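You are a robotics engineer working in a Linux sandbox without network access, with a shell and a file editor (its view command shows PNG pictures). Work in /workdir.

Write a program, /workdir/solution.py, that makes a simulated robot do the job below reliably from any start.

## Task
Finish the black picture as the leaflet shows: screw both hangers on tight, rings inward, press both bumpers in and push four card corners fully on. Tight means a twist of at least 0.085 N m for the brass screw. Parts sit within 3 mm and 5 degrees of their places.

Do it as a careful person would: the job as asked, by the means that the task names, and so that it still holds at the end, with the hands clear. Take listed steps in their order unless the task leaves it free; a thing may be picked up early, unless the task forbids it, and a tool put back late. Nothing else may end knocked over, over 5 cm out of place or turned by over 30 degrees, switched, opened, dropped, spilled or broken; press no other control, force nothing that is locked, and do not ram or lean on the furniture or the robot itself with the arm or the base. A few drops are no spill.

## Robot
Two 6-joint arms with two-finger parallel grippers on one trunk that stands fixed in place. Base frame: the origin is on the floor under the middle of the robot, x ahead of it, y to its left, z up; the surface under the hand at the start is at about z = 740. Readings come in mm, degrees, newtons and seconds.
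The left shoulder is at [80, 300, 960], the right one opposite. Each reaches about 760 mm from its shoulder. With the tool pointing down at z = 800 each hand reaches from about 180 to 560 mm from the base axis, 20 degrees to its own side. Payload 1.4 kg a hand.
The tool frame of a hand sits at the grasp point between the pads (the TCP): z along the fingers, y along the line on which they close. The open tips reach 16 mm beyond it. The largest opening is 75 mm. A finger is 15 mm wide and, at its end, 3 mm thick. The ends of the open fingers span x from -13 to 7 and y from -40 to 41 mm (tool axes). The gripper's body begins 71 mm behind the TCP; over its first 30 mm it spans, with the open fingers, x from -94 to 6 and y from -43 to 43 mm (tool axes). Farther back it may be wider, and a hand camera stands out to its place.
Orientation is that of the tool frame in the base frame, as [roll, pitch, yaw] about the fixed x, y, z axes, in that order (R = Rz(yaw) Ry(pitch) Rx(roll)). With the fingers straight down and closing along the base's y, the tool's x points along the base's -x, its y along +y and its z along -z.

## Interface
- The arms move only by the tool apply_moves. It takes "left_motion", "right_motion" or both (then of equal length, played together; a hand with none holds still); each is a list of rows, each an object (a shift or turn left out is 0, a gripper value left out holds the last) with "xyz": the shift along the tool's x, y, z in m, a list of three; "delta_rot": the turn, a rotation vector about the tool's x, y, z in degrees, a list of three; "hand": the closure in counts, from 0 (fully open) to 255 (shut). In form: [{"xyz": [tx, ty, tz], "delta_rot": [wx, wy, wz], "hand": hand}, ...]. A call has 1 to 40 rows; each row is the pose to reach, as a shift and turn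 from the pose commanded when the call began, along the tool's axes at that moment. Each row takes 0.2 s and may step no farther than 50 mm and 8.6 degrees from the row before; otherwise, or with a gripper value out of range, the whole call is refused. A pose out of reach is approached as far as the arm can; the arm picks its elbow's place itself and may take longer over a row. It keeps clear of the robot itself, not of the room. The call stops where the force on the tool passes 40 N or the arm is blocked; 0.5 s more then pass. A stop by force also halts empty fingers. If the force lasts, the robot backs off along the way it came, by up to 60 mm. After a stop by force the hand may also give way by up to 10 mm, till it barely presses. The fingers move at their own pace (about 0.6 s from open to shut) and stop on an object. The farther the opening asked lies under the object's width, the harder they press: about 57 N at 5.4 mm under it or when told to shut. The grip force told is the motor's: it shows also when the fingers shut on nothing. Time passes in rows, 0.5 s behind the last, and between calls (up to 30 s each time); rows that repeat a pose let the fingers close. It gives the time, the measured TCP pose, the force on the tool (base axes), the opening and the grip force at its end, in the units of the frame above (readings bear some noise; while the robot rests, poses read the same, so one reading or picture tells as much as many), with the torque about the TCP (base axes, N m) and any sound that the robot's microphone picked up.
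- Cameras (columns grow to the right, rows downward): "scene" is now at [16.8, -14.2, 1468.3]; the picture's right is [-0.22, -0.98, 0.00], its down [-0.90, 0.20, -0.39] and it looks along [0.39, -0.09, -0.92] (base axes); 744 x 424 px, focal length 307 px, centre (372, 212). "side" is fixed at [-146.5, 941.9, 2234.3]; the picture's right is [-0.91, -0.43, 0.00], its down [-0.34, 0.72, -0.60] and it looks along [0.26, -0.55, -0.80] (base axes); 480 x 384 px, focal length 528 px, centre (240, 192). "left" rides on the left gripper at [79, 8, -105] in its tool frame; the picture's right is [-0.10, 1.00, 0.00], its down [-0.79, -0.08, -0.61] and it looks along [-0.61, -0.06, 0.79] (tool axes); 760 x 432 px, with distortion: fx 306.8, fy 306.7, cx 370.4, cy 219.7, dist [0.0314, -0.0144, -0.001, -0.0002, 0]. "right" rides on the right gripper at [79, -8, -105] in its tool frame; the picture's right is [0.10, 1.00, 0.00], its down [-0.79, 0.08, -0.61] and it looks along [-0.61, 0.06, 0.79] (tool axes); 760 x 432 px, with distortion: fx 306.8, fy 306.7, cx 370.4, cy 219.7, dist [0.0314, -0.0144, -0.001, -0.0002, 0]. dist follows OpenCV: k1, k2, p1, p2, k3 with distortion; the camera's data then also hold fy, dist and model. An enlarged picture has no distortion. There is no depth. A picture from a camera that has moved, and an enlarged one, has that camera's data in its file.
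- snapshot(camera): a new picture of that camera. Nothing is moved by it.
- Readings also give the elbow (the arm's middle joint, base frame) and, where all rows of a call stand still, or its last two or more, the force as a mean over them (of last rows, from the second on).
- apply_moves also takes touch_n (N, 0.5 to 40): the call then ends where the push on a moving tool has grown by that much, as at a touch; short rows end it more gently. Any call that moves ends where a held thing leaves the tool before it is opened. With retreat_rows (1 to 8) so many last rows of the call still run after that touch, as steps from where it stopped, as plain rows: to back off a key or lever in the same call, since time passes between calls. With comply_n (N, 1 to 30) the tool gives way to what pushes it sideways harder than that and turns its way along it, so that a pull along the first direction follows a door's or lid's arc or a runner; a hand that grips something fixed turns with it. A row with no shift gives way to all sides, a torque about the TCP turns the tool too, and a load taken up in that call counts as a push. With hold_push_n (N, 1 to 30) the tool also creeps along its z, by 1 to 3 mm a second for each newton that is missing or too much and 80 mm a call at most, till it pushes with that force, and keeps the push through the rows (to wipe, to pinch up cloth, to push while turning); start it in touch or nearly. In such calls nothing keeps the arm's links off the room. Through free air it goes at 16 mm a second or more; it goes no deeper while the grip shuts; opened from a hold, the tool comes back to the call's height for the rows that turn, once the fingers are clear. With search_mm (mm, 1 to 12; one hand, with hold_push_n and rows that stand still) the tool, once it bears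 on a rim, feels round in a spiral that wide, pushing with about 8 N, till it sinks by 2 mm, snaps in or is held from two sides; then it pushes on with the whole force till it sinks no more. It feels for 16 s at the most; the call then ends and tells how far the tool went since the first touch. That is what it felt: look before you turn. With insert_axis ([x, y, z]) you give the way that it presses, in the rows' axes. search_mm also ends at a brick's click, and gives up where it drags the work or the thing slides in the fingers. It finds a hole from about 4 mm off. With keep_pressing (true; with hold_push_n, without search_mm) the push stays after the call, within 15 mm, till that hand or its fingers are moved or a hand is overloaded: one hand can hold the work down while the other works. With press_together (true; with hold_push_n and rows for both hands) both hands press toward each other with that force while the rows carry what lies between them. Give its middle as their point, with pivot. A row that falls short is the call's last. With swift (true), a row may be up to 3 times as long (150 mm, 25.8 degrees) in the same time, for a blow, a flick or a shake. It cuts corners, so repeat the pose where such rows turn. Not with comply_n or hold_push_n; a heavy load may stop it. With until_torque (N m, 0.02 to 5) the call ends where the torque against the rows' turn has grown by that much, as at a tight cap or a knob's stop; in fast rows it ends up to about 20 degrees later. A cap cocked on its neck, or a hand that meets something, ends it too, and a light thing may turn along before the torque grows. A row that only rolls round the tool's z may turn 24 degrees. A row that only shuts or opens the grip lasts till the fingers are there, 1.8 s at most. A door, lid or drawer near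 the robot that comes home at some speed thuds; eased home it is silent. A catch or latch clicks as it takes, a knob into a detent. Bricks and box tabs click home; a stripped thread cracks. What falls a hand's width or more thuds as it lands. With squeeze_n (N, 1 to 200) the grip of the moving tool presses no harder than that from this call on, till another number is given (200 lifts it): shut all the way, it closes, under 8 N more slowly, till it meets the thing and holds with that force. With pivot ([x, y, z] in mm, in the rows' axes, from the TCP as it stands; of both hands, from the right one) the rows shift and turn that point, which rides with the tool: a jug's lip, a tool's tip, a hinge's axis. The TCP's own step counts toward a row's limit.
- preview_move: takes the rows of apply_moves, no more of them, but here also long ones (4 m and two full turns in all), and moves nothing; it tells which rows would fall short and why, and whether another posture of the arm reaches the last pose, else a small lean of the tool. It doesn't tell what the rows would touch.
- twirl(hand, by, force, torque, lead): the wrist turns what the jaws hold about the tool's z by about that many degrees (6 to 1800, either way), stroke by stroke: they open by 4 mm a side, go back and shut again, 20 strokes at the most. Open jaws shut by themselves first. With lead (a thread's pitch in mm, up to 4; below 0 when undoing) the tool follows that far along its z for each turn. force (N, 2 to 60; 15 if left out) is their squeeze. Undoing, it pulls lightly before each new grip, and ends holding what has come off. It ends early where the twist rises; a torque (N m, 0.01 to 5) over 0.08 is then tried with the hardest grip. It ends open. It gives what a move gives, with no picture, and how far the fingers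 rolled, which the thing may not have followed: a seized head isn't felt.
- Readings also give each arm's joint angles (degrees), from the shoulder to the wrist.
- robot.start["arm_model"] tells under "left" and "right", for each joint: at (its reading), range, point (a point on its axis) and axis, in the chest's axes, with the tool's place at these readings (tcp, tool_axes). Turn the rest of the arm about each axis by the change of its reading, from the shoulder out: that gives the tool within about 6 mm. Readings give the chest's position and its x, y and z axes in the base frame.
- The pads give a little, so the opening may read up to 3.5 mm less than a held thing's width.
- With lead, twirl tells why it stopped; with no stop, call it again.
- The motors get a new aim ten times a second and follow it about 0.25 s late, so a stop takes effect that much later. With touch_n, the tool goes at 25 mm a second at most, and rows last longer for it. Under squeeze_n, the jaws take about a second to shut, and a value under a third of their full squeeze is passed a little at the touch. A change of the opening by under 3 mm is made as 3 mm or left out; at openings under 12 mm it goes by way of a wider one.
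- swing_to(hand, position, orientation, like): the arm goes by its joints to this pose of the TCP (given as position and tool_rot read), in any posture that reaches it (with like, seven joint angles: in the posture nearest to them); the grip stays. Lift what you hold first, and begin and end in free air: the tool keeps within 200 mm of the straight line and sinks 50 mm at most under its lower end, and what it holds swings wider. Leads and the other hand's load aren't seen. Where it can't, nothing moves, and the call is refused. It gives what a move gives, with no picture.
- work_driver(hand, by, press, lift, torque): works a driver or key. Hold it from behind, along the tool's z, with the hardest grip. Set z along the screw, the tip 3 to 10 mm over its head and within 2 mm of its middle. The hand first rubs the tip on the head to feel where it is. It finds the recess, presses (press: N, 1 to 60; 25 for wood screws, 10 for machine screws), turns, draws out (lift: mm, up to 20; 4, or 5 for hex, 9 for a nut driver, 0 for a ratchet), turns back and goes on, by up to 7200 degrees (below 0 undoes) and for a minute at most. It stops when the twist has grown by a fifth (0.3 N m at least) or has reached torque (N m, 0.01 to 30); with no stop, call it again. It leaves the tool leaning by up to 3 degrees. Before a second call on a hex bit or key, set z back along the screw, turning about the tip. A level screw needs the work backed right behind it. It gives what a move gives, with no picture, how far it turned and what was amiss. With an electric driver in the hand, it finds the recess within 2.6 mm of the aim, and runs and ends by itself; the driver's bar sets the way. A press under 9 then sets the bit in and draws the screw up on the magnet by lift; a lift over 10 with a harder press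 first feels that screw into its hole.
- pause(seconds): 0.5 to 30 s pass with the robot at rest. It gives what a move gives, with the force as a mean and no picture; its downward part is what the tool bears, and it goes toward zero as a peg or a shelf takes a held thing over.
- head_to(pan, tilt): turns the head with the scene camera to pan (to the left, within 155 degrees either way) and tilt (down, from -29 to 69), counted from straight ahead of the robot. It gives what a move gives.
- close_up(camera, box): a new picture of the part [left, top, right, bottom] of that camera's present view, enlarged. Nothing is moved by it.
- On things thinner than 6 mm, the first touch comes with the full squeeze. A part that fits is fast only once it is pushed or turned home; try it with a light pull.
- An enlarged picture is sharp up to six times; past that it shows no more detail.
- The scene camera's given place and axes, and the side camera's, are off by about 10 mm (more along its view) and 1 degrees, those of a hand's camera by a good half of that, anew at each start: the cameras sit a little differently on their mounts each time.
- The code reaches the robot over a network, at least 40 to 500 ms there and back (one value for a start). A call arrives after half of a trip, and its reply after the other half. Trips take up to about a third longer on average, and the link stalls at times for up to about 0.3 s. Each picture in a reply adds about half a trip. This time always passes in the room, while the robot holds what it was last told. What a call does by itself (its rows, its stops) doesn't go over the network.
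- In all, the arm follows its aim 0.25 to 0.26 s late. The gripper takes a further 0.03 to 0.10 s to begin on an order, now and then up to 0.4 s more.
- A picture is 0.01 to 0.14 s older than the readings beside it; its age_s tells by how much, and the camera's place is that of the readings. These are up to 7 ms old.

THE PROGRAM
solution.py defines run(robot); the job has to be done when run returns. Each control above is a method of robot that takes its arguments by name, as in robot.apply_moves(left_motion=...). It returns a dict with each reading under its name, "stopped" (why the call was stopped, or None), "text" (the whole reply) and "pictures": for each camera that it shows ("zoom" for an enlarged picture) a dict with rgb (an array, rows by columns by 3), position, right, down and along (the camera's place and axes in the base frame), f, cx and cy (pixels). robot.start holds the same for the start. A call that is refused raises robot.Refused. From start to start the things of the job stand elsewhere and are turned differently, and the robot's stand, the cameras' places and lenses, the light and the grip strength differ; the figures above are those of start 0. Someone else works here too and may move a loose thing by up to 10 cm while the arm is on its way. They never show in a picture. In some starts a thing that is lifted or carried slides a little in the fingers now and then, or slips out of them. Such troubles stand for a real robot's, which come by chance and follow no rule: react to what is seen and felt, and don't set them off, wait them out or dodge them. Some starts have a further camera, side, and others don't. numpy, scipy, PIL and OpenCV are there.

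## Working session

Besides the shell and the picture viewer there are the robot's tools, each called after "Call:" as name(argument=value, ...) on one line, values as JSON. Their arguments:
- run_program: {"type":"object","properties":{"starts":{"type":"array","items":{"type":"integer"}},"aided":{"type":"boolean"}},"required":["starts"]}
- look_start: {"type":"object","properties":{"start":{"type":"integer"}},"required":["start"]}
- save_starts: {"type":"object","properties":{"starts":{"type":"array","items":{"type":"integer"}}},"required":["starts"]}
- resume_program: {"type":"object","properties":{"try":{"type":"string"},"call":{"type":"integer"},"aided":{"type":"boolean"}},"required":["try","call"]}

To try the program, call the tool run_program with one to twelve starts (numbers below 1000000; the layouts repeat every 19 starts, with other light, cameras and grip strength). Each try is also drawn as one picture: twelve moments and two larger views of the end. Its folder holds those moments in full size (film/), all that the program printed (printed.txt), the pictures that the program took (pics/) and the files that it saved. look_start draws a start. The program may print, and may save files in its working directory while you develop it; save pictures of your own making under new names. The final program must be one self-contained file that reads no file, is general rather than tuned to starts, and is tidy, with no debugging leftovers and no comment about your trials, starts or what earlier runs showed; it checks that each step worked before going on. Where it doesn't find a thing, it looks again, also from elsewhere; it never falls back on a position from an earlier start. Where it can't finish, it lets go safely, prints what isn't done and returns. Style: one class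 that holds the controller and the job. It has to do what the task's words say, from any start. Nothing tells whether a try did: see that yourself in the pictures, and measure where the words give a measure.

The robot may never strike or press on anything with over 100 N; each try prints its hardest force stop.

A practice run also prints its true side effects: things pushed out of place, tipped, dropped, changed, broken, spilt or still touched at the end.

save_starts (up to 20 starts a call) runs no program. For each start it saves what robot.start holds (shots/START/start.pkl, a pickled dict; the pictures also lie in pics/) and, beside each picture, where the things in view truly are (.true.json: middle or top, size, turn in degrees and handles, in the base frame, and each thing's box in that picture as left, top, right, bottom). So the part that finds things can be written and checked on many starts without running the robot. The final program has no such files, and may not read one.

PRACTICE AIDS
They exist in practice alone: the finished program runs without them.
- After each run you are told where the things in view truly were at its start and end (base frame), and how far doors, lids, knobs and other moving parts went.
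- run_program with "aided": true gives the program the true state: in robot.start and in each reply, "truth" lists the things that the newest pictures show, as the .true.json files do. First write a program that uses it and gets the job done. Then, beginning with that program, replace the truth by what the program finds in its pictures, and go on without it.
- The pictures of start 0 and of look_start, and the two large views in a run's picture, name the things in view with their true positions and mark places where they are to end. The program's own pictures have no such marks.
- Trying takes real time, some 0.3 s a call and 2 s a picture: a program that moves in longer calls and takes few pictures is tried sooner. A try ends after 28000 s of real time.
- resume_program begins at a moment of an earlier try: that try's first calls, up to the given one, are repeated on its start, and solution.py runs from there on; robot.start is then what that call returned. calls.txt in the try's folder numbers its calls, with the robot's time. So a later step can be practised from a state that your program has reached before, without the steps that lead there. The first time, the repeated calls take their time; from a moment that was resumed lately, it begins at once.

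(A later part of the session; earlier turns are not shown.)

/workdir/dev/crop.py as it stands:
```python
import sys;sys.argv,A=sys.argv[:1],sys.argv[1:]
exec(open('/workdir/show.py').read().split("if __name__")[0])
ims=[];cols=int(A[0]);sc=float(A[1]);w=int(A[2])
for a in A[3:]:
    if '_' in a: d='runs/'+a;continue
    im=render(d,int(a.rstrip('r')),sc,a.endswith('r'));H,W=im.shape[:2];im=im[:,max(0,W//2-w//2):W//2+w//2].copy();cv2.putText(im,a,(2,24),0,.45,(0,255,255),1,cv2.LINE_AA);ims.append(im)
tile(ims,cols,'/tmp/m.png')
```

View /tmp/m.png

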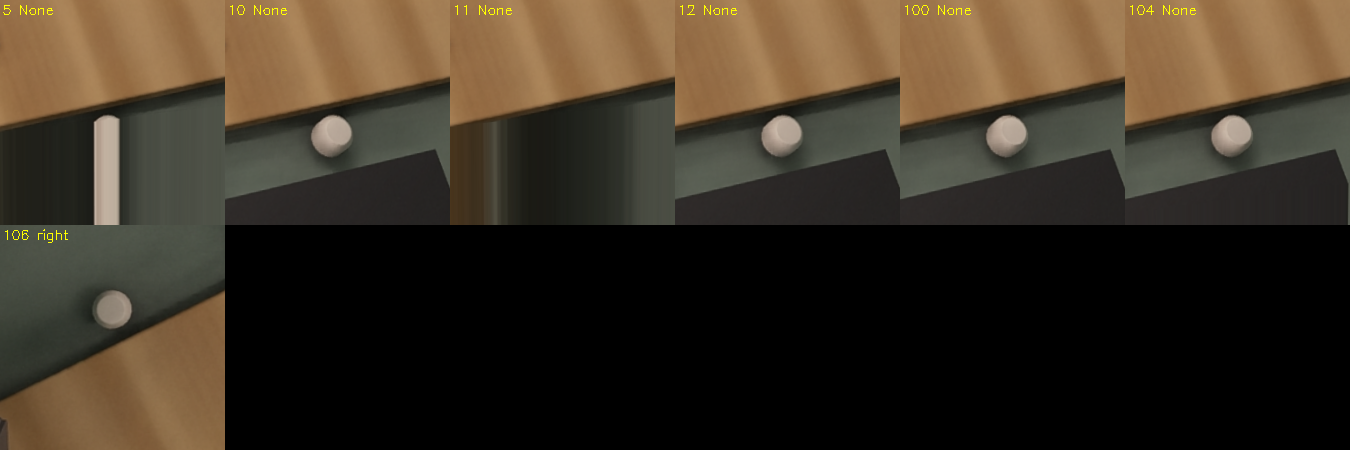

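```bash
cd /workdir && cat src/b_shapes.py | sed -n 1,195p
```

```text
# ---------------------------------------------------------------- the things

def brick(x, y, z):
    return np.array(list(itertools.product(x, y, z)), float)


def circle(radius, x=0.0, y=0.0, z=0.0, count=24):
    angles = np.arange(count) * 2 * np.pi / count
    return np.c_[x + radius * np.cos(angles), y + radius * np.sin(angles), np.full(count, float(z))]


def rectangle(half_length, half_width, x=0.0):
    """A loop of short stretches, so that it may run past a camera."""
    corners = np.c_[np.multiply((half_length, half_width), QUADRANTS) + (x, 0), np.zeros(4)]
    sides = [np.linspace(a, b, int(norm(b - a) / 15), endpoint=False) for a, b in zip(corners, np.roll(corners, -1, 0))]
    return np.roll(np.vstack(sides), 1, 0)


def lathe(*profile):
    return np.vstack([circle(radius, z=z) for radius, z in profile])


def wire(points, radius):
    """One round rod for each stretch between the points."""
    rods = []
        across = np.linalg.svd((b - a)[None])[2][1:]
        rim = circle(radius, count=10)[:, :2] @ across
        rods.append(np.vstack([a + rim, b + rim]))
    return rods


def shape(name, pieces, pitch, loops=(), **more):
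    """A thing made of convex pieces, with flat loops drawn on it.

    The pitch is the spacing of the points at which its outline is tested.
    """
    points = np.vstack(list(pieces) + [loop for loop, _ in loops])
    middle = (points.min(0) + points.max(0)) / 2
    few = points[np.unique((points @ brick(*[(-1, 0.01, 1.02)] * 3).T).argmax(0))]
    return Record(name=name, pieces=pieces, loops=loops, pitch=pitch, points=points, few=few,
                  middle=middle, radius=norm(points - middle).max(), **more)


def pinches(place, width, pad, pitches, squeeze, flips=(0, 180), play=6, worth=1.0, graze=0.0):
    """Ways to pinch a thing across the y axis of a place on it, with the pad's point there.

    The grips are the thing's poses in tool axes. Holds of less worth are for tight spots.
    Graze is how much nearer than usual the fingertips may come to what lies under them.
    """
    return [Record(grip=inverse(place @ DOWN @ turn('y', pitch) @ turn('z', flip) @ shift(*np.negative(pad))),
                   width=width, opening=width + 2 * play, squeeze=squeeze, pitch=pitch, worth=worth, graze=graze)
            for pitch in pitches for flip in flips]


def resting(model, *turns):
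    """The poses in which the thing, so turned, stands on the origin."""
    turns = np.array(turns)
    x, y, _ = carry(turns, model.middle).T
    return shift(-x, -y, -carry(turns, model.points)[..., 2].min(1)) @ turns


TABLE_Z, BOARD_Z, PICTURE_Z = 740.0, 751.0, 824.0
PICTURE_HALF, PICTURE_THICKNESS = np.array([125.0, 100.0]), 22.0
SCREW_HOLES = ((35.0, 85.0), (35.0, -85.0))
BUMPER_HOLES = ((-110.0, 30.0), (-110.0, -30.0))
SCREW_TRAVEL, CRADLE_TRAVEL = 9.45, 43.0
QUADRANTS = ((1, 1), (-1, 1), (-1, -1), (1, -1))
UPRIGHT, ROUND = np.eye(4), turn('z', np.arange(0.0, 360, 10))
ALL_ROUND, SLANTS = np.arange(-180.0, 180, 5), np.arange(-50.0, 51, 10)

# The picture's origin is in the middle of its back, with x toward its top.
PICTURE = shape('picture', [], 5, [(rectangle(123.5, 98.5), 1), (rectangle(11.2, 25.8, 53.1), 1)]
                + [(circle(2.6, *hole, count=16), -1) for hole in SCREW_HOLES + BUMPER_HOLES])
TAPED_PICTURE = shape('picture', [], 3, PICTURE.loops + [(rectangle(102.6, 77.85), 0), (rectangle(80.25, 55.95), 0)])
PICTURE_BACK = brick(np.arange(-121.0, 122), np.arange(-96.0, 97), (0,)).reshape(243, -1, 3)
# How yellow its back is: the rim, the tape, the panel and the label, as (near, far, half width, shade).
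PICTURE_PATTERN = ((-125, 125, 100, 1.0), (-105, 105, 79, 2.0), (-81, 81, 56, 0.9), (50, 72, 25, 0.0))

# Of each part: the turns that leave it alike, how far it wobbles in the fingers,
# the range of its tints, the score that marks a find, its holds, the ways in which it may rest or lean, those in which it
# waits for a new hold, and the tilts from which it drops or, at need, tumbles into these.
RING_PLANE = shift(13.6, 0, 3) @ turn('y', -56)
RING = carry(RING_PLANE, np.vstack([(0, -7, 0), (0, -9.5, 0), np.roll(circle(9.5, 10.8, count=12), 3, 0)[:7],
                                    (0, 9.5, 0), (0, 7, 0)]))
RING_HOLDS = pinches(RING_PLANE @ shift(8.5) @ turn('y', 56), 21.6, (0.5, 0, 10), ALL_ROUND, 25)
HANGER = shape('hanger', [brick((-8.4, 15.4), (-7.2, 7.2), (0, 1.55)), brick((11.5, 15.5), (-7.2, 7.2), (1.55, 4.4))]
               + wire(RING, 1.1), 1.2, [(circle(3.17, z=1.55, count=16), 0), (circle(3.17, count=16)[::-1], 0)],
               alike=UPRIGHT[None], wobble=(0.8, 0.9, 0.8, 2.5, 2.5, 4), tints=((-1, -1), (0.26, 0.42)), sure=0.6,
               tilts=turn('y', np.array([0.0, 7, 19])),
               tumbles=[turn('y', angle) for angle in (45, 62, -35, -52)] + [turn('x', angle) for angle in (35, -35)],
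               holds=RING_HOLDS + pinches(shift(-1, 0, 0.7), 14.4, (0, 0, 12), ALL_ROUND, 25))
ASKEW = (25, -25, 155, -155)
HANGER.holds += pinches(RING_PLANE @ shift(8) @ turn('y', 56), 21.6, (0, 0, 11), SLANTS, 12, ASKEW, 3.5, 0.3)
HANGER.holds += pinches(shift(-3, 0, 0.7), 14.4, (0, 0, 11), SLANTS - 60, 12, ASKEW, 5, 0.3)
for place in (RING_PLANE @ shift(17.5) @ turn('y', 90), shift(-4, 0, 0.8) @ turn('y', -90)):
    HANGER.holds += pinches(place @ turn('z', 90), 2, (0, 0, 11), SLANTS, 25, worth=0.33)
    for lean in (0, 20, -20):
        HANGER.holds += pinches(place @ shift(z=1.5) @ turn('y', lean) @ turn('z', 90), 2, (0, 0, 12.5), SLANTS[1::2], 25,
                                (0, 180) + ASKEW, 4.5, 0.25 - abs(lean) / 300)
HANGER.holds += [hold for aside in (-3, 0, 3.5) for hold in pinches(
    RING_PLANE @ shift(9) @ turn('y', 56), 21.6, (aside, 0, 12.5), SLANTS, 25, play=3, worth=0.7)]
for pad in ((-4.3, 0, 13.6), (3.6, 0, 13.6)):
    HANGER.holds += pinches(RING_PLANE @ shift(6.5) @ turn('y', 56), 21.6, pad, np.arange(-75.0, 31, 7.5), 25,
                            play=3.5, worth=0.6, graze=1.3)
    HANGER.holds += pinches(RING_PLANE @ shift(5) @ turn('y', 56), 21.6, np.subtract(pad, (0, 0, 1)), np.arange(90.0, 221, 10), 25,
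                            play=3.5, worth=0.6, graze=1)
HANGER.rests = resting(HANGER, UPRIGHT, turn('y', 60), turn('y', 210), turn('x', 80), turn('x', -80))
HANGER.leans = resting(HANGER, *turn('y', np.array([30.0, 90, 120, 150, 180, 240, 285, 330])))
HANGER.waits = HANGER.rests[:2]

SCREW = shape('screw', [lathe((1.8, 0), (2.5, 0.9), (2.5, 12)), lathe((4.5, 12), (4.5, 14.8), (3.6, 16))], 0.7,
              [(circle(radius, z=16, count=16), 0) for radius in (2.85, 3.6)], alike=ROUND, wobble=(0.6, 0.5, 0.6, 4, 4, 1),
              tints=((0, 0.6), (2, 4)), sure=0.6, tilts=[UPRIGHT], tumbles=[turn('y', 40)],
              holds=pinches(shift(z=13.4), 9, (0, 0, 11.5), ALL_ROUND, 25, (0,)))
SCREW.holds += pinches(shift(z=14.5), 9, (0, 0, 13.3), SLANTS, 25, (0,), 3, 0.6)
SCREW.holds += [hold for sign in (1, -1) for pitch in np.arange(30.0, 111, 10) for hold in pinches(
    shift(z=13.4), 9, (sign * np.interp(pitch, (55, 105), (3.6, -3.6)) - 0.5, 0, 12.7), [sign * pitch], 25, (0,), 5, 0.9)]
SCREW.holds += pinches(shift(z=6.5), 5, (0, 0, 12.5), np.arange(130.0, 231, 10), 25, (0,))
SCREW.rests = resting(SCREW, UPRIGHT, turn('y', 80), turn('y', 180), turn('y', 13))
SCREW.leans = resting(SCREW, turn('y', 50), turn('y', 115))
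SCREW.waits = SCREW.rests[:2]
SCREW_HEAD = shape('screw head', SCREW.pieces[1:], 0.7, SCREW.loops[:1])

BUMPER = shape('bumper', [lathe((1, 0), (2.4, 2.4), (2.4, 6)), lathe((7.5, 6), (7.5, 13), (5.3, 15.6))], 1,
               [(circle(5.3, z=15.6, count=16), 0)], alike=ROUND, wobble=(0.6, 0.5, 0.6, 2, 2, 1),
               tints=((-0.2, -0.3), (0.2, 0.32)), sure=0.65, tilts=turn('y', np.array([0.0, 14, -14])), tumbles=[],
               holds=pinches(shift(z=10), 15, (0, 0, 12), ALL_ROUND, 25, (0,)))
BUMPER.holds += pinches(shift(z=11.8), 15, (0, 0, 12.5), SLANTS, 25, (0,), 3.5, 0.7)
BUMPER.holds += pinches(shift(z=8.5), 15, (0, 0, 12), SLANTS + 180, 25, (0,), worth=0.9)
for pad, worth in (((-4.2, 0, 12.8), 0.5), ((3.2, 0, 12.8), 0.5), ((-4.4, 0, 14.1), 0.25)):
    BUMPER.holds += [hold for pitch in ALL_ROUND[np.sign(ALL_ROUND % 90) > 0] for hold in pinches(
        shift(z=9.8 + 2.3 * np.cos(np.radians(pitch))), 15, pad, [pitch], 25, (0,), 3.5, worth)]
BUMPER.rests = resting(BUMPER, UPRIGHT, turn('y', 90), turn('y', 180), turn('y', 43))
BUMPER.leans = resting(BUMPER, turn('y', 66), turn('y', 135))
BUMPER.waits = BUMPER.rests[:2]

# A corner stands on its mouth with its tip along z. It is held by its faces or, very gently, by a wall's ends.
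CORNER_FACE = np.array([(x, 13.55, z) for x, z in ((-34.2, 0), (-36.8, 3.6), (0, 40.3), (36.8, 3.6), (34.2, 0))])
CORNER_FACES = [CORNER_FACE, CORNER_FACE * (-1, -1, 1)]
CORNER_TIP, CORNER_DEPTH, CORNER_RUN_UP = np.array([0, 0, 40.3]), 37.8, 27.0
CORNER = shape('corner', [np.vstack(CORNER_FACES)], 2, [(face, 0) for face in CORNER_FACES],
               alike=turn('z', np.array([0.0, 180])), wobble=(1.2, 0.6, 1.2, 0.4, 1.5, 1), tints=((0.08, 0.15), (0.45, 0.58)), sure=0.7,
               tilts=[UPRIGHT] + [turn('y', way) @ turn('x', -28) @ turn('y', -way) for way in (0, 110, -110)], tumbles=[],
               holds=pinches(shift(z=31), 27, (0, 0, 11), np.arange(-50.0, 51, 10), 18, (0,))
               + pinches(shift(25, 0, 7), 27, (0, 0, 11), np.arange(80.0, 151, 10), 10)
               + [hold for wall in (45, -45) for pitch in np.arange(-40.0, 71, 5) for hold in pinches(
                   shift(z=3.55) @ turn('y', wall) @ shift(0, 2, 23) @ turn('y', -90) @ turn('x', -90),
                   52, (0, 0, np.interp(pitch, (20, 60), (4, 10))), [pitch], 9)])
CORNER.rests = resting(CORNER, turn('x', 90), UPRIGHT, turn('y', 135))
CORNER.leans = resting(CORNER, *turn('y', 15) @ turn('z', np.arange(0.0, 360, 90)) @ turn('x', 90))
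CORNER.waits = CORNER.rests[:1]
CORNER_TOP = shape('corner face', [], 2, CORNER.loops)
CORNER_LIP = shape('corner lip', [], 2, [(face[::2] * (1, 1, 0.001), 0) for face in CORNER_FACES])

PARTS_BOARD = shape('parts board', [], 8, [(rectangle(129.7, 109.6), 0)])
CORNER_BOARD = shape('corner board', [], 8, [(rectangle(119.7, 109.4), 0)])
CRADLE = shape('cradle', [brick((-139, 139), (-22, 22), (-84, -10))], 4, alike=UPRIGHT[None],
               holds=pinches(shift(-134, 0, -19), 44, (0, 0, 10), SLANTS, 200)
               + pinches(shift(-135, 0, -16), 44, (-5, 0, 10), SLANTS, 200, worth=0.9))
LEAFLET_LEAN = turn('y', 31)
LEAFLET = shape('leaflet', [carry(LEAFLET_LEAN, brick((0, 1), (-212, 212), (0, 300)))], 12)
BLOCK = shape('tool block', [brick((-35, 35), (-52.5, 52.5), (0, 70))], 4, [(circle(5, z=70, count=12), -1)])
BLOCK_HOLE = shape('hole', [], 1, [(circle(5, z=64), -1)])
DRIVER = shape('driver', [np.vstack([circle(radius, 15 * x, 15 * y, z, 12) for x, y in QUADRANTS
                                     for radius, z in ((2, 111), (6, 115), (6, 216), (2, 220))])], 4,
               alike=turn('z', np.array([0.0, 90, 180, 270])),
               holds=pinches(shift(z=172), 42, (-6, 0, -4), np.arange(-90.0, -34, 5), 200, (0,), 0))
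DRIVER.room = (-26, -24, 60), (26, 24, 222)
DRIVER.few = np.vstack([DRIVER.few, brick((0,), (0,), range(0, 100, 12)), circle(28, z=100, count=8)])
BIT = shape('bit', [lathe((0.7, 0), (2.65, 6.5), (2.65, 23.5)), lathe((3.05, 23.5), (3.05, 60))], 0.7)
FINGER_END = np.array([(6.3, 0, -6), (6.3, 0, 13.2), (4.5, 0, 15), (-5.3, 0, 15), (-24, 0, -6),
                       (5.8, 6, -6), (5.8, 2.3, 13), (4.2, 1.8, 14.7), (-5.3, 1.8, 14.7), (-22, 4, -6)])
FINGER = np.vstack([FINGER_END, brick((-70, 7), (0, 26), (-60,))])
PALM = brick((-94, 8), (-66, 66), (-100, -60))
FINGERS = shape('fingers', [(FINGER_END + (0, FULL_OPENING / 2, 0)) * (1, sign, 1) for sign in (1, -1)], 0.5)


def corner_seat(quadrant):
    """The pose of a fitted corner in the picture's axes."""
    return (shift(*PICTURE_HALF * quadrant, -PICTURE_THICKNESS / 2) @ turn('z', np.degrees(np.arctan2(*quadrant[::-1])))
            @ turn('y', 90) @ turn('z', 90) @ shift(z=-CORNER_DEPTH))


def corner_entries():
    """Poses, from its seat, in which a corner hangs partly on; and how much worse each is than straight and deep."""
    poses, costs = [], []
    for skew, aside, depth in itertools.product((0, 9, -9, 17, -17, 25, -25), (0, 8, -8, 15, -15, 19, -19), (15, 19, 23)):
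        widest = max(depth * np.tan(np.radians(45 + sign * skew)) + sign * aside for sign in (1, -1))
        if abs(aside) + depth < CORNER_DEPTH - 3 and widest < 33:
            poses.append(shift(z=CORNER_DEPTH) @ turn('y', skew) @ shift(-aside, 0, -depth))
            costs.append(0.01 * abs(skew) + 0.005 * abs(aside) + 0.03 * (23 - depth))
    return np.array(poses), np.array(costs)
```

```bash
cd /workdir && ./lg 056_start173 430 661 all | cut -c1-150 | grep -v "^track\|^review\|^picture \["
```

```text
push upper left corner left 0.0 15.0 -52.5 course -29 # 701 1021.8
SEAT upper left corner [0.9 0.9 0.9 1] [1.1 0.2 0 0 0.1 0.1] v 253 TRUE [-0.3 -0.2 0] yaw 178.0 tilt 0
434:STEP fit_corner upper right corner # 711 1046.1
435:move upper right corner left 27 -40.0 0.46 relay # 711 1046.1
first upper right corner [1.3 1.8 -0.4 0.1 0.2 -0.1] 0.72 v 254
see upper right corner [-0.4 0.5 -0.6 0.2 -0.6 0.2] 0.9 1.0 v 255
see upper right corner [-0.7 1 0.1 1 1.2 0.7] 0.8 1.0 v 256
pinch 0.19 1 w 25.3 [2.8 0.6 -0.9 -1.2 1 0.2]
held [-0.7 -0.1 1 0 0 0.3] 0.9 0.9 0.79 25.3 v 257
held [-0.5 -0.2 0.9 0.2 -0.5 0.1] 0.87 0.87 0.82 25.3 v 258
442:move upper right corner right 52 -35.0 0.37 # 726 1072.2
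first upper right corner [8.9 14.3 1.3 0.3 0.1 3.4] 0.46 v 259
see upper right corner [0.3 -2.9 -2.9 -0.1 -0.4 0.9] 0.78 0.8 v 260
see upper right corner [-0.1 -2.8 2.7 0.6 0.4 2.1] 0.77 0.74 v 261
pinch 0.81 5 w 50.9 [-0.2 0 -1.1 -0.1 0.1 0.1]
held [0.6 -0.8 -1.2 -0.2 0.1 -0.2] 0.74 SLID 0.85 0.77 50.9 v 262
held [-3.3 -0.6 -2.5 1.1 13.2 0.9] 0.41 SLID 0.85 0.77 50.9 v 263
tilt 11 depth 23 dip 2.5 err [8.8 -8.7 11.1 -0.8 -2.7 -1.6] F [-1.5 -2.1 2.4] w 51.2 # 747
TRUE [26 -28.9 24] yaw 78.0 tilt 23
tilt 11 depth 23 dip 6 err [8.9 -1.2 13.6 -0.2 -2.5 -0.8] F [-1.6 -1.6 2.8] w 51.2 # 749
TRUE [26.7 -19.9 24] yaw 79.0 tilt 26
held [-12.8 8 -5.4 -0.7 32 -1.8] 0.17 SLID 0.48 0.76 51.2 v 265
SEAT upper right corner [0.6 0.6 0.2 1] False v 267 TRUE [52.8 -22 -47] yaw 53.0 tilt 90
push upper right corner right 0.0 15.0 -60.0 course 14 # 756 1132.7
SEAT upper right corner [0.6 0.6 0.2 1] False v 270 TRUE [52.8 -22 -47] yaw 53.0 tilt 90
upper right corner: the corner has come off
SEAT upper right corner [0.6 0.6 0.1 1] False v 272 TRUE [52.8 -22 -47] yaw 53.0 tilt 90
spot corner [612.3 -278.7 750.5] 1.0 0.56 v 274
spot corner [612.7 -278.7 750.5] 1.0 0.56 v 277
spot corner [613.1 -278.8 750.5] 1.0 0.57 v 279
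spot corner [612.6 -278.8 750.5] 1.0 0.56 v 283
spot corner [485.8 -146.2 739.9] 1.0 0.59 v 287
471:STEP fit_corner upper right corner # 808 1353.5
472:move upper right corner left 27 -20.0 0.62 relay # 808 1353.5
first upper right corner [6.4 0.9 0.2 -0.1 -0.2 -0.4] 0.98 v 294
see upper right corner [-3.1 -0.2 -0.8 -0.2 0.2 -0.1] 0.93 0.79 v 295
see upper right corner [-5.5 0.4 2.1 -0.2 1 -0.3] 0.92 0.76 v 296
pinch 0.67 3 w 25.9 [-3.1 -0.1 -3.8 0.1 -0.8 -0.1]
held [2.9 0.6 -1.3 -1 5.3 1.5] 0.49 SLID 0.72 0.73 25.9 v 297
held [0.5 0 -0.4 0 -0.3 -0.1] 0.66 0.66 0.76 25.9 v 298
479:move upper right corner right 52 -35.0 0.32 # 825 1385.2
first upper right corner [8.2 15.2 1.8 0.7 -1.7 0.8] 0.84 v 299
see upper right corner [-0.5 6 -2.8 -0.4 1.4 2.9] 0.86 0.95 v 300
see upper right corner [-0.5 4.4 -2 0 0.7 1.6] 0.78 0.91 v 301
pinch 0.79 3 w 50.9 [1.6 -0.1 -1.1 -0.5 0.5 0.3]
held [-0.4 -2.1 -0.2 1.7 -0.6 0.8] 0.62 SLID 0.73 0.81 50.9 v 302
held [0.1 0 0.7 -0.1 -0.1 0.3] 0.53 0.53 0.82 50.9 v 303
tilt 11 depth 23 dip 2.5 err [0.6 0.1 2.7 -0.4 -0.5 -0.2] F [-3.4 -1.1 1] w 50.9 # 844
TRUE [23.2 -17.2 0] yaw 80.0 tilt 4
held [0.9 4.6 1.1 -1.3 -3.4 -1.2] 0.44 SLID 0.61 0.77 50.9 v 305
SEAT upper right corner [0.7 0.7 1 1] [24.3 -15.1 0 0 0 -9.8] v 307 TRUE [20.2 -16.2 0] yaw 79.0 tilt 5
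push upper right corner right -18.0 15.0 -52.5 course -1 # 851 1431.1
SEAT upper right corner [0.9 0.9 0.9 1] [12.4 -2.1 0 0 0.1 8.6] v 310 TRUE [11.2 -2.2 0] yaw 98.0 tilt 0
push upper right corner right 24.0 -8.0 -60.0 course 48 # 861 1455.4
SEAT upper right corner [0.9 0.9 1 1] [1.2 -0.1 0 0 0.1 0] v 313 TRUE [-0.8 -1.2 0] yaw 90.0 tilt 0
500:STEP fit_corner lower left corner # 871 1480.5
501:move lower left corner left 27 -10.0 1.1 relay # 871 1480.5
first lower left corner [1.8 0.9 -1.8 -0.3 -0.1 -0.4] 0.77 v 314
see lower left corner [0.5 0.6 -0.3 -0.3 -0.4 0] 0.91 1.0 v 315
see lower left corner [0.2 0.5 -0.4 0.1 0.1 0.4] 0.94 0.94 v 316
pinch 0.67 9 w 25.6 [-0.4 0 -0.1 0 -0.3 0.2]
held [-1.6 -0.3 2.3 0.1 -1.6 -0.6] 0.67 SLID 0.91 0.83 25.6 v 317
held [8.5 0.9 2.7 0.5 2.7 0.5] 0.3 SLID 0.68 0.63 25.3 v 318
508:move lower left corner right 52 -15.0 1.09 # 894 1519.0
first lower left corner [-6.5 3.3 -1.4 -0.7 0.2 1.3] 0.82 v 319
see lower left corner [-0.3 1 -0.4 0.9 -0.1 -0.2] 0.74 0.92 v 320
see lower left corner [-0.5 1.1 -1.3 0.4 0 0.1] 0.77 0.81 v 321
pinch 0.85 8 w 50.9 [1.5 -0.1 1.4 -0.1 0.1 -0.1]
held [-2 -0.1 0.7 -0.1 -0.5 -1.1] 0.85 0.85 0.76 50.9 v 322
held [-0.6 0.1 1 -0.2 0.2 -0.4] 0.9 0.9 0.76 50.9 v 323
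tilt 11 depth 23 dip 2.5 err [-0.4 1.9 0.9 0.7 0.1 0.1] F [0.1 0.4 -1.1] w 50.9 # 919
TRUE [-13.2 26.2 0] yaw -1.0 tilt 177
held [-0.5 0 0.6 0 0.5 0.1] 0.71 0.71 0.75 50.9 v 325
SEAT lower left corner [0.9 0.9 0.9 1] [-8.3 19.4 0 0 0.1 0.7] v 327 TRUE [-8.2 19.2 0] yaw 0.0 tilt 178
push lower left corner left -18.0 15.0 0.0 course -19 # 926 1571.7
SEAT lower left corner [0.9 0.9 0.9 1] [0.3 0.3 0 0 0.1 0] v 330 TRUE [-0.2 -0.8 0] yaw 0.0 tilt 180
525:STEP fit_corner lower right corner # 936 1594.5
lower right corner: the corner is not where it was
SEAT lower right corner [0.6 0.6 0.1 1] False v 332 TRUE [-0.2 150.8 0] yaw 0.0 tilt 180
examine [485.8 -146.3 760.2] [] v 334
spot corner [655.5 -155.1 768.4] -0.71 0.6 v 346
spot corner [654.5 -158.3 767.6] -0.72 0.69 v 352
spot corner [655.4 -159.3 767.7] -0.71 0.65 v 352
535:STEP fit_corner lower right corner # 975 1806.5
lower right corner: the corner is not where it was
SEAT lower right corner [0.6 0.6 0.1 1] False v 354 TRUE [-0.2 150.8 0] yaw 0.0 tilt 180
examine [645.5 -169.1 754.5] [('corner', np.float64(1.0), np.float64(0.57)), ('corner', np.float64(1.0), np.float64(0.58)), ('corner', np.float64(1.0)
spot corner [612.7 -278.8 750.5] 1.0 0.55 v 365
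spot corner [656.2 -156.1 768] -0.71 0.61 v 370
544:STEP fit_corner lower right corner # 1015 1979.4
545:move lower right corner right 27 -30.0 0.78 relay # 1015 1979.4
first lower right corner [-17.1 -18.9 11.8 44.2 100.2 99.8] 0.54 v 375
lower right corner: the corner is not where it was
SEAT lower right corner [0.6 0.6 0.1 1] False v 377 TRUE [-0.2 150.8 0] yaw 0.0 tilt 180
examine [610 -283.6 764.4] [('corner', np.float64(0.01), np.float64(0.54)), ('corner', np.float64(0.01), np.float64(0.54)), ('corner', np.float64(0.01
spot corner [656.4 -156.3 768.4] -0.71 0.57 v 392
spot corner [654 -159.8 767.8] -0.72 0.67 v 394
555:STEP fit_corner lower right corner # 1057 2163.5
lower right corner: the fingers cannot get there
SEAT lower right corner [0.6 0.6 0.2 1] False v 399 TRUE [-0.2 150.8 0] yaw 0.0 tilt 180
561:STEP fit_corner lower right corner # 1060 2170.5
shove lower right corner right [-21.5 12.7 0] 40.0 2.5 0.57 # 1060 2170.5
lower right corner: there is no free way
567:STEP fit_corner lower right corner # 1061 2170.5
shove lower right corner right [21.8 12.3 0] 40.0 6.5 0.32 # 1061 2170.5
lower right corner: there is no free way
573:STEP inspect left hanger # 1062 2170.5
576:STEP inspect right hanger # 1064 2170.5
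579:STEP inspect upper left corner # 1066 2170.5
SEAT upper left corner [0.9 0.9 1 1] [1.1 0.4 0 0 0.1 0.1] v 407 TRUE [0.2 -0.8 0] yaw 180.0 tilt 0
582:STEP inspect upper right corner # 1068 2170.5
SEAT upper right corner [0.9 1 1 0.6] [1.2 -0.1 0 0 0.1 0] v 409 TRUE [0.2 -1.2 0] yaw 90.0 tilt 0
585:STEP inspect lower left corner # 1070 2170.5
SEAT lower left corner [0.9 0.9 0.9 1] [0.3 0.3 0 0 0.1 0] v 411 TRUE [-0.2 -0.8 0] yaw 0.0 tilt 180
588:STEP inspect lower right corner # 1072 2170.5
591:STEP fit_corner lower right corner # 1074 2170.5
lower right corner: the fingers cannot get there
596:STEP fit_corner lower right corner # 1075 2170.5
lower right corner: the fingers cannot get there
601:STEP fit_corner lower right corner # 1076 2170.5
shove lower right corner right [25 -0.2 0] 55.0 6.5 -0.89 # 1076 2170.5
see lower right corner [-3.4 -0.8 0 0.1 0 1.8] 0.5 0.8 v 416
lower right corner: the corner is not where it was
SEAT upper right corner [0.9 1 1 1] [1.1 -0.1 0 0.1 0.1 0.1] v 418 TRUE [0.2 -1.2 0] yaw 90.0 tilt 0
SEAT lower right corner [0.6 0.6 0.1 1] False v 419 TRUE [-0.2 150.8 0] yaw 0.0 tilt 180
examine [670.2 -170.9 754.7] [('corner', np.float64(-0.71), np.float64(0.58)), ('corner', np.float64(-0.72), np.float64(0.59)), ('corner', np.float64(
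611:STEP fit_corner lower right corner # 1093 2218.0
lower right corner: the corner is not where it was
SEAT upper right corner [0.9 0.9 1 1] [1.1 -0.1 0 0.1 0.1 0.1] v 424 TRUE [0.2 -1.2 0] yaw 90.0 tilt 0
SEAT lower right corner [0.6 0.6 0.1 1] False v 425 TRUE [-0.2 150.8 0] yaw 0.0 tilt 180
examine [657.4 -160.3 754.5] [('corner', np.float64(-0.0), np.float64(0.48)), ('corner', np.float64(-0.7), np.float64(0.39)), ('corner', np.float64(-0
spot corner [656.2 -158.5 739.5] 1.0 0.58 v 444
spot corner [656.1 -158.4 739.4] 1.0 0.58 v 444
622:STEP fit_corner lower right corner # 1141 2424.2
lower right corner: no corner is found
SEAT lower right corner [0.6 0.6 0.1 1] False v 449 TRUE [-0.2 150.8 0] yaw 0.0 tilt 180
examine [657.4 -160.3 754.5] [('corner', np.float64(-0.0), np.float64(0.4)), ('corner', np.float64(1.0), np.float64(0.39)), ('corner', np.float64(1.0)
spot corner [660 -151.5 739.2] 1.0 0.64 v 462
spot corner [660.2 -151.2 739] 1.0 0.64 v 462
spot corner [662.6 -152.9 769.4] -0.71 0.57 v 462
spot corner [665.5 -149.5 768.6] -0.69 0.56 v 463
spot corner [666.2 -148.5 768.5] -0.71 0.55 v 463
spot corner [665.5 -149.4 768.5] -0.69 0.57 v 463
spot corner [666.8 -148.1 768] -0.72 0.67 v 465
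spot corner [667.4 -152.7 767.4] -0.72 0.62 v 466
spot corner [665.1 -156.4 739.2] 1.0 0.6 v 466
638:STEP fit_corner lower right corner # 1184 2665.3
lower right corner: the fingers cannot get there
643:STEP inspect left hanger # 1186 2679.7
646:STEP inspect right hanger # 1188 2679.7
649:STEP inspect upper left corner # 1190 2679.7
SEAT upper left corner [0.9 0.9 1 1] [1.1 0.4 0 0 0.1 0.1] v 477 TRUE [0.2 -0.8 0] yaw 180.0 tilt 0
652:STEP inspect upper right corner # 1192 2679.7
SEAT upper right corner [0.9 0.9 1 0.4] [1.1 -0.1 0 0.1 0.1 0.1] v 479 TRUE [0.2 -1.2 0] yaw 90.0 tilt 0
655:STEP inspect lower left corner # 1194 2679.7
SEAT lower left corner [0.9 0.9 0.9 1] [0.3 0.3 0 0 0.1 -0.1] v 481 TRUE [-0.2 -0.8 0] yaw 0.0 tilt 180
658:STEP inspect lower right corner # 1196 2679.7
Not done: lower right corner
```

```bash
cd /workdir && python3 dev/crop.py 4 0.62 470 056_start173 259 261 262 263 264 265 266 267 346 352 394 416 2>&1 | tail -3; ./lg 056_start173 442 460 all | cut -c1-150
```

```text
442:move upper right corner right 52 -35.0 0.37 # 726 1072.2
first upper right corner [8.9 14.3 1.3 0.3 0.1 3.4] 0.46 v 259
see upper right corner [0.3 -2.9 -2.9 -0.1 -0.4 0.9] 0.78 0.8 v 260
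see upper right corner [-0.1 -2.8 2.7 0.6 0.4 2.1] 0.77 0.74 v 261
pinch 0.81 5 w 50.9 [-0.2 0 -1.1 -0.1 0.1 0.1]
held [0.6 -0.8 -1.2 -0.2 0.1 -0.2] 0.74 SLID 0.85 0.77 50.9 v 262
held [-3.3 -0.6 -2.5 1.1 13.2 0.9] 0.41 SLID 0.85 0.77 50.9 v 263
picture [1.8 -1.8 -0.2 -0.1 0.1 0] 0.67 0.14 v 264
tilt 11 depth 23 dip 2.5 err [8.8 -8.7 11.1 -0.8 -2.7 -1.6] F [-1.5 -2.1 2.4] w 51.2 # 747
TRUE [26 -28.9 24] yaw 78.0 tilt 23
tilt 11 depth 23 dip 6 err [8.9 -1.2 13.6 -0.2 -2.5 -0.8] F [-1.6 -1.6 2.8] w 51.2 # 749
TRUE [26.7 -19.9 24] yaw 79.0 tilt 26
held [-12.8 8 -5.4 -0.7 32 -1.8] 0.17 SLID 0.48 0.76 51.2 v 265
track [0 0 0 0 0 0.1] 0.8 0.63 tilt 0.38 v 266
SEAT upper right corner [0.6 0.6 0.2 1] False v 267 TRUE [52.8 -22 -47] yaw 53.0 tilt 90
push upper right corner right 0.0 15.0 -60.0 course 14 # 756 1132.7
picture [0 0 0 0 0 0] 0.0 0.0 v 268
track [-0.2 0.4 0 0 0 1.1] 0.81 0.57 tilt 0.39 v 269
SEAT upper right corner [0.6 0.6 0.2 1] False v 270 TRUE [52.8 -22 -47] yaw 53.0 tilt 90
```

View /tmp/m.png

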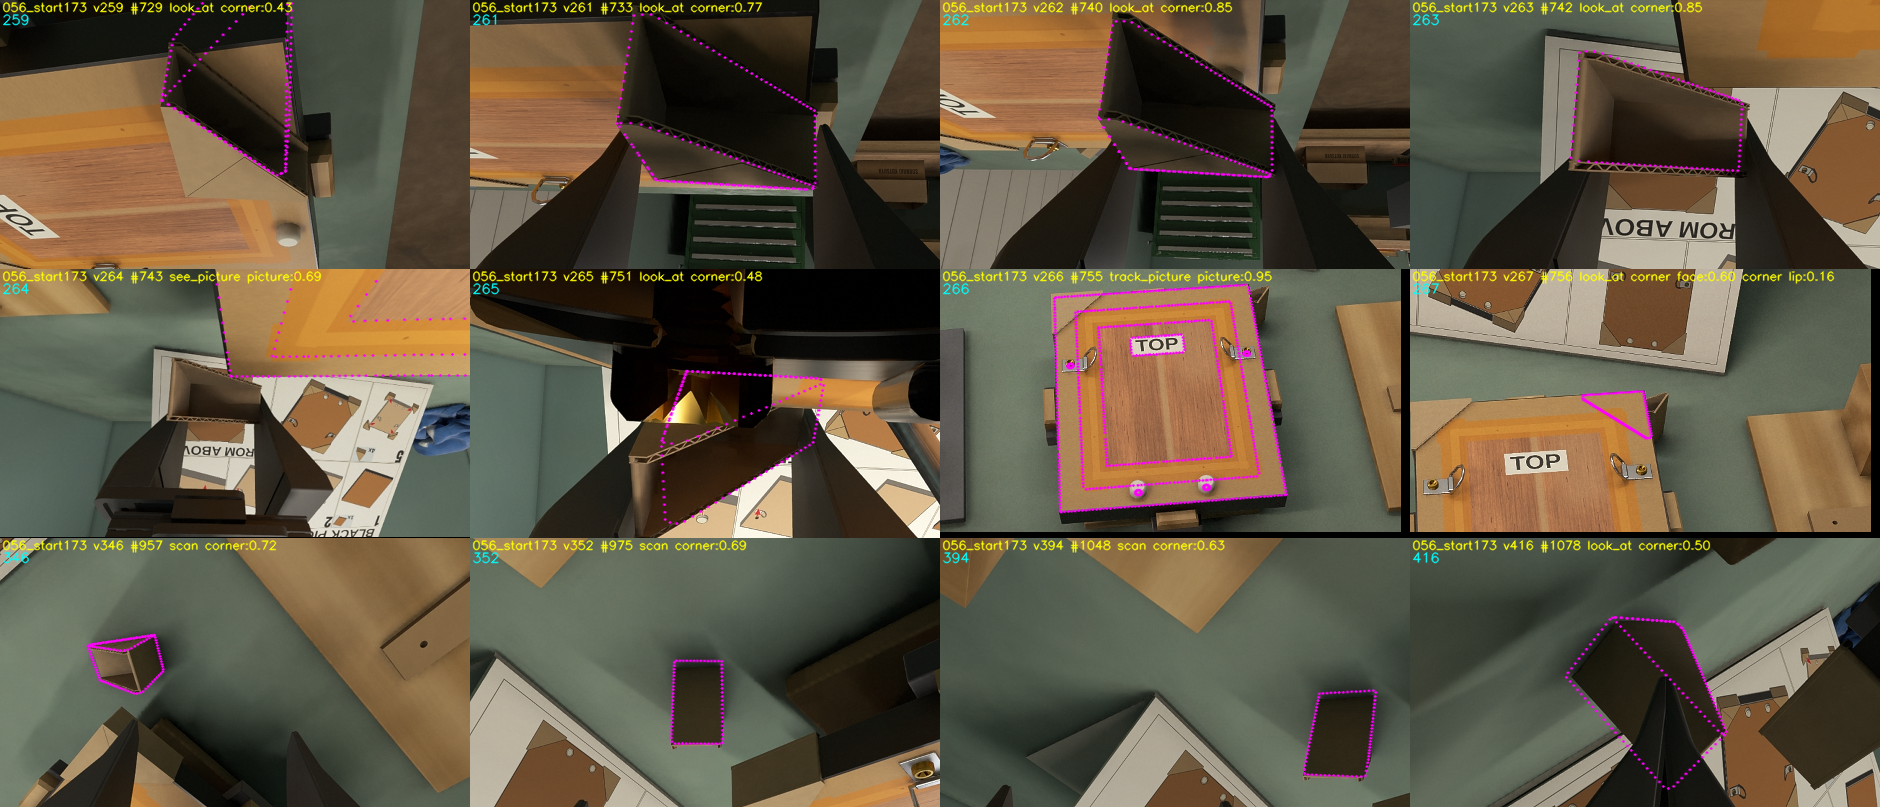

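```bash
cd /workdir && cat src/k_job.py | sed -n 130,321p
```

```text
        self.measure(arm, hanger)

    def looks_straight(self, hanger, angle):
        """Whether the hanger lies on its place within the angle, after a look with the scene camera."""
        self.track_picture(5)
        pose = hanger.pose
        self.review(hanger)
        hanger.pose = hanger.pose if self.sits(hanger, 2.5, 20) else pose
        return self.sits(hanger, 2.5, angle)

    def mount_hanger(self, screw):
        """Gets the hanger straight on its place, as two cameras see it, with the screw standing in it."""
        hanger, angle = screw.hanger, 2.4
        for _ in range(7):
            if self.in_hole(screw) and self.sits(hanger, 2.5, 180):
                if self.sits(hanger, 2.5, angle):
                    self.clear_view()
                    if self.looks_straight(hanger, angle):
                        return
                self.square_hanger(hanger)
                angle += 0.7
            elif self.sits(hanger, 2.2, 15):
                self.stand_screw(screw, hanger)
            else:
                self.lay_hanger(hanger)
        self.require(False, 'the hanger does not stay in place')

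    def tighten(self, screw):
        """Drives the screw home. The loose hangers are checked first, since work on one may jolt the other."""
        if not any(arm.held for arm in self.arms):
            for loose in self.kind(SCREW):
                if loose is screw or self.in_hole(loose) and not loose.tight:
                    if not (self.in_hole(loose) and self.sits(loose.hanger, 2.5, 20) and self.looks_straight(loose.hanger, 3)):
                        self.mount_hanger(loose)
            self.take_driver()
        self.require(self.in_hole(screw), 'the screw is not in its hole')
        self.drive(next(arm for arm in self.arms if arm.held), screw)

    def plug_bumper(self, bumper):
        """Puts the bumper's stem into its hole: aslant where it is cocked in the fingers, so that they keep off the picture."""
        move = self.bring(bumper, [shift(z=2) @ bumper.seat])
        arm, trim = move.arm, np.zeros(2)
        self.hover(move)
        cocked, across = np.degrees(np.arcsin(arm.grip[1, 2])), (inverse(self.picture) @ self.tool(arm))[:3, 1]
        mouth = stepped(shift(z=6) @ bumper.seat, np.r_[0, 0, 0, np.cross((0, 0, 1), across) * (cocked - np.clip(cocked, -8, 8))])
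        self.gauge(arm, shift(10) @ mouth, (1,))
        for rehearsals, depth in zip([(1, 1 / 2), (), (1 / 2,)] * 2, (1.8, 1.8, 1.8, 0.9, 0.9, 0.9)):
            place, eye = self.lower(arm, shift(*trim) @ mouth, 4, rehearsals)
            hole = mouth[:3, 3] + (place - eye) * np.clip(place[2], -1, 1) / (place - eye)[2]
            trim = np.clip(trim + 0.55 * (hole - place)[:2], -4, 4)
            print('   tried', place - mouth[:3, 3], place - hole, end=''); true_offset(self, bumper) or print()  # DEV
            for radius in (0, 2, 3.5):
                if place[2] > -1.8:
                    place = self.rub(arm, (hole - place)[None, :2], radius)
                    print('   rubbed', place - hole, radius, end=''); true_offset(self, bumper) or print()  # DEV
            if place[2] < -1.8 or place[2] < -depth and norm(place[:2] - mouth[:2, 3]) < 1.5:
                self.nudge(arm, (0, 0, -4.8 - place[2]))
                self.let_go(arm, self.picture @ shift(z=2) @ bumper.seat)
                return
            self.glide(arm, shift(z=6) @ self.tool(arm), stride=2.2, learn=0)
        self.require(False, "the bumper's stem does not go in")

    def fit_bumper(self, bumper):
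        """Plugs the bumper in and presses it with the fingertips till it snaps."""
        if not self.in_hole(bumper):
            self.plug_bumper(bumper)
        yaw, pitch = (grid.ravel() for grid in np.meshgrid(np.arange(0.0, 360, 15), np.arange(-30.0, 31, 6)))
        tip, top = np.array([0, 0, 15.0]), bumper.seat @ shift(z=15.6)
        stances = turn('z', yaw) @ DOWN @ turn('y', pitch) @ shift(*-tip)
        ways = self.picture @ top @ shift(z=np.array([0.0, 25])) @ stances[:, None]
        efforts = np.min([self.effort(arm, self.joints_for(arm, ways[:, 1])) for arm in self.arms], 0)
        arm, index = self.best_tool(ways, np.abs(pitch) / 60 + efforts / 1000, (bumper.name,))
        print('press', bumper.name, arm.name, yaw[index], pitch[index], '#', self.robot.n, self.robot.clock)  # DEV
        self.approach(arm, [ways[index, 1]], 0)
        picture = self.measure(arm, bumper, 4, spread(1, 1, 1, 3, 3, 1))
        tool = picture @ top @ stances[index]
        self.glide(arm, shift(z=5) @ tool)
        self.settle(arm, shift(z=4) @ tool, tip, 0.9)
        heard = ''
        for force in (8, 16, 22, 27, 31):
            ran = self.push(arm, shift(z=1.5) @ tool, tip, (0, 0, -force), 4, 1)
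            heard += self.reply['text']
            if 'snap' in heard or not ran:
                break
        self.push(arm, shift(z=2) @ tool, tip, (0, 0, 0))
        self.glide(arm, shift(z=25) @ tool)
        bumper.pose = self.picture @ bumper.seat
        if 'snap' not in heard:
            self.measure(arm, bumper, 4, spread(0.3, 0.3, 2, 2, 2, 1))
            self.require(bumper.setbacks and self.sits(bumper, 1.2, 5), 'the bumper did not snap in')
        bumper.tight = True

    def hangs(self, part):
        return part.model is CORNER and self.sits(part, 42, 45) and abs(self.offset(part)[2]) < 8

    def bite(self, corner, pose):
        """How deep the picture reaches into the corner at this pose."""
        return carry(inverse(pose) @ self.picture @ corner.seat, (0, 0, CORNER_DEPTH))[2]

    def check_seat(self, corner):
        """Looks with the scene camera whether and how a corner hangs on this one's seat."""
        start = self.picture @ corner.seat @ shift(z=14)
        view = self.mask_parts(self.mask_room(self.look_at(None, carry(start, CORNER.middle), 60), ()), corner)
        level = self.refit(view, CORNER_TOP, start, 26, ON_LEVEL, np.arange(-36.0, 37, 4))
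        drooping = align(view, CORNER_TOP, level.pose, spread(2, 2, 1.5, 4, 4, 3), self.reaches(view, CORNER_TOP, start))
        fit = drooping if drooping.score > level.score + 0.1 else level
        lip = align(view, CORNER_LIP, fit.pose, spread(1, 1, 1, 1, 1, 1), (3, 2))
        if fit.score > 0.6 and lip.score > 0.45 and fit.seen > 0.6 and self.bite(corner, fit.pose) > 4:
            corner.pose = fit.pose
        elif self.hangs(corner) and fit.seen > 0.6:
            corner.pose, corner.hint = None, start[:3, 3]
        print('   SEAT', corner.name, np.round([level.score, drooping.score, lip.score, fit.seen], 2), self.hangs(corner) and self.offset(corner), 'v', view.index, end=''); true_offset(self, corner) or print()  # DEV

    def stand_back(self, arm, corner):
        """Clears the view and looks how the corner hangs."""
        self.park(arm)
        self.require(self.track_picture(5), 'the picture has moved')
        self.check_seat(corner)
        self.require(corner.pose is not None, 'the corner has come off')

    def hang_corner(self, corner):
        """Slips the corner partly on: its upper lip first, then the lower one."""
        entries, costs = corner_entries()
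        move = self.bring(corner, corner.seat @ entries, costs)
        arm, entry = move.arm, inverse(self.picture) @ move.poses[1]
        depth = carry(inverse(entry) @ corner.seat, (0, 0, CORNER_DEPTH))[2]

        def stage(picture, reach, height, tilt):
            pose = picture @ entry @ shift(0, 11.5 + height, depth - reach) @ turn('x', -tilt) @ shift(y=-11.5)
            return self.tool_for(CORNER, pose, arm.grip, move.tools[1])

        tilt = max((11, 8, 5, 2), key=lambda tilt: min(3, self.limit_margin(self.joints_for(arm, stage(self.picture, -6, 6, tilt)))))
        self.approach(arm, [stage(self.picture, -10, 14, tilt), stage(self.picture, -6, 8, tilt), stage(self.picture, -6, 8, 0)])
        self.see_held(arm)
        picture = self.see_picture(arm)
        lip = carry(inverse(stage(picture, depth, 0, 0)) @ picture @ entry, (0, 11.5, 0))
        self.glide(arm, stage(picture, -4, 3, tilt), stage(picture, 0.25 * tilt, 2.5, tilt), stride=6)
        self.settle(arm, stage(picture, 0.3 * tilt, 2.5, tilt), lip, 0.9, (1, 1, 1))
        for dip in (2.5, 6):
            entered = stage(picture, 11, 1 - dip, tilt / 5)
            self.glide(arm, stage(picture, 0.3 * tilt, -dip, tilt), stride=3, learn=0)
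            self.glide(arm, stage(picture, 6, -dip, tilt / 2), entered, stride=2, learn=0)
            where(self, arm, entered, lip, f'tilt {tilt} depth {depth:.0f} dip {dip}'); true_offset(self, corner)  # DEV
            if norm((carry(self.tool(arm), lip) - carry(entered, lip))[:2]) < 4.5:
                break
        self.glide(arm, stage(picture, depth, 0, 0), stride=3, learn=0)
        self.see_held(arm)
        hung = self.picture @ inverse(picture) @ self.tool(arm) @ arm.grip
        self.require(self.bite(corner, hung) > 11, 'the corner does not go on')
        self.let_go(arm, hung)
        self.stand_back(arm, corner)

    def push_corner(self, corner, urge):
        """Pushes the corner home by its tip with the back of a finger, facing the way that the tip has to go.

        The more urge, the more that counts against an easy stance, and the harder it pushes.
        """
        yaw, lean, pitch, side = (grid.ravel() for grid in np.meshgrid(
            np.arange(-42.0, 43, 6), (-8.0, -2, 4, 15, 26), np.arange(-75.0, 76, 7.5), (1, -1)))
        pads = np.c_[np.zeros(len(side)), 2.3 * side, np.full(len(side), 12.5)]
        stances = (turn('y', yaw) @ shift(yaw / 12, 0, 0.3 * np.maximum(11 - lean, 0)) @ turn('x', 90 + lean)
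                   @ turn('z', 90 + 90 * side) @ turn('y', pitch) @ shift(*-pads.T))
        home, outward = corner.seat @ shift(*CORNER_TIP), turn('y', yaw)[:, :3, 2]
        tip = inverse(self.picture @ home) @ corner.pose @ shift(*CORNER_TIP)
        start = tip[:3, 3] * (1, 0, 1)
        stops = np.array([start + (0, 32, 0) + 9 * outward, start + 8 * outward, start / 2 + 0 * outward, 0 * outward, 8 * outward])
        ways = home @ shift(*stops.T) @ stances[:, None]
        skew, course = np.degrees(np.arctan2(tip[0, 2:], tip[2, 2:] + (0, 2)))
        costs = urge * np.abs(yaw - np.clip(course, -42, 42)) / 90 + np.abs(lean - 15) / 80 + np.abs(pitch) / 400
        costs += np.maximum(np.abs(yaw - skew) - 42, 0) / 10 + 0.1 * self.setbacks * self.random.random(len(yaw))
        arm, index = self.best_tool(self.picture @ ways[:, [0, 1, 4]], 1 - np.exp(-costs), (corner.name,))
        print('push', corner.name, arm.name, yaw[index], lean[index], pitch[index], 'course', round(course), '#', self.robot.n, self.robot.clock)  # DEV
        self.approach(arm, shift(z=np.array([15.0, 0])) @ self.picture @ ways[index, 0], 0)
        picture = self.see_picture(arm)
        way = picture @ ways[index]
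        self.glide(arm, *way[:2])
        self.glide(arm, *way[2:4], stride=3, learn=0)
        for force in (2.5, min(4 + urge, 7)):
            self.push(arm, way[3], pads[index], -force * (picture @ home)[:3, :3] @ outward[index], 3)
        self.glide(arm, way[4], shift(z=15) @ way[0])
        corner.pose = self.picture @ corner.seat
        self.stand_back(arm, corner)

    def fit_corner(self, corner):
        if not self.hangs(corner):
            self.hang_corner(corner)
        for urge in (1, 2, 3, 4):
            if self.sits(corner, 1.2 + 0.25 * urge + 0.2 * self.setbacks, 3):
                return
            self.push_corner(corner, urge)
        self.require(self.sits(corner, 2.6, 3), 'the corner does not go home')
```

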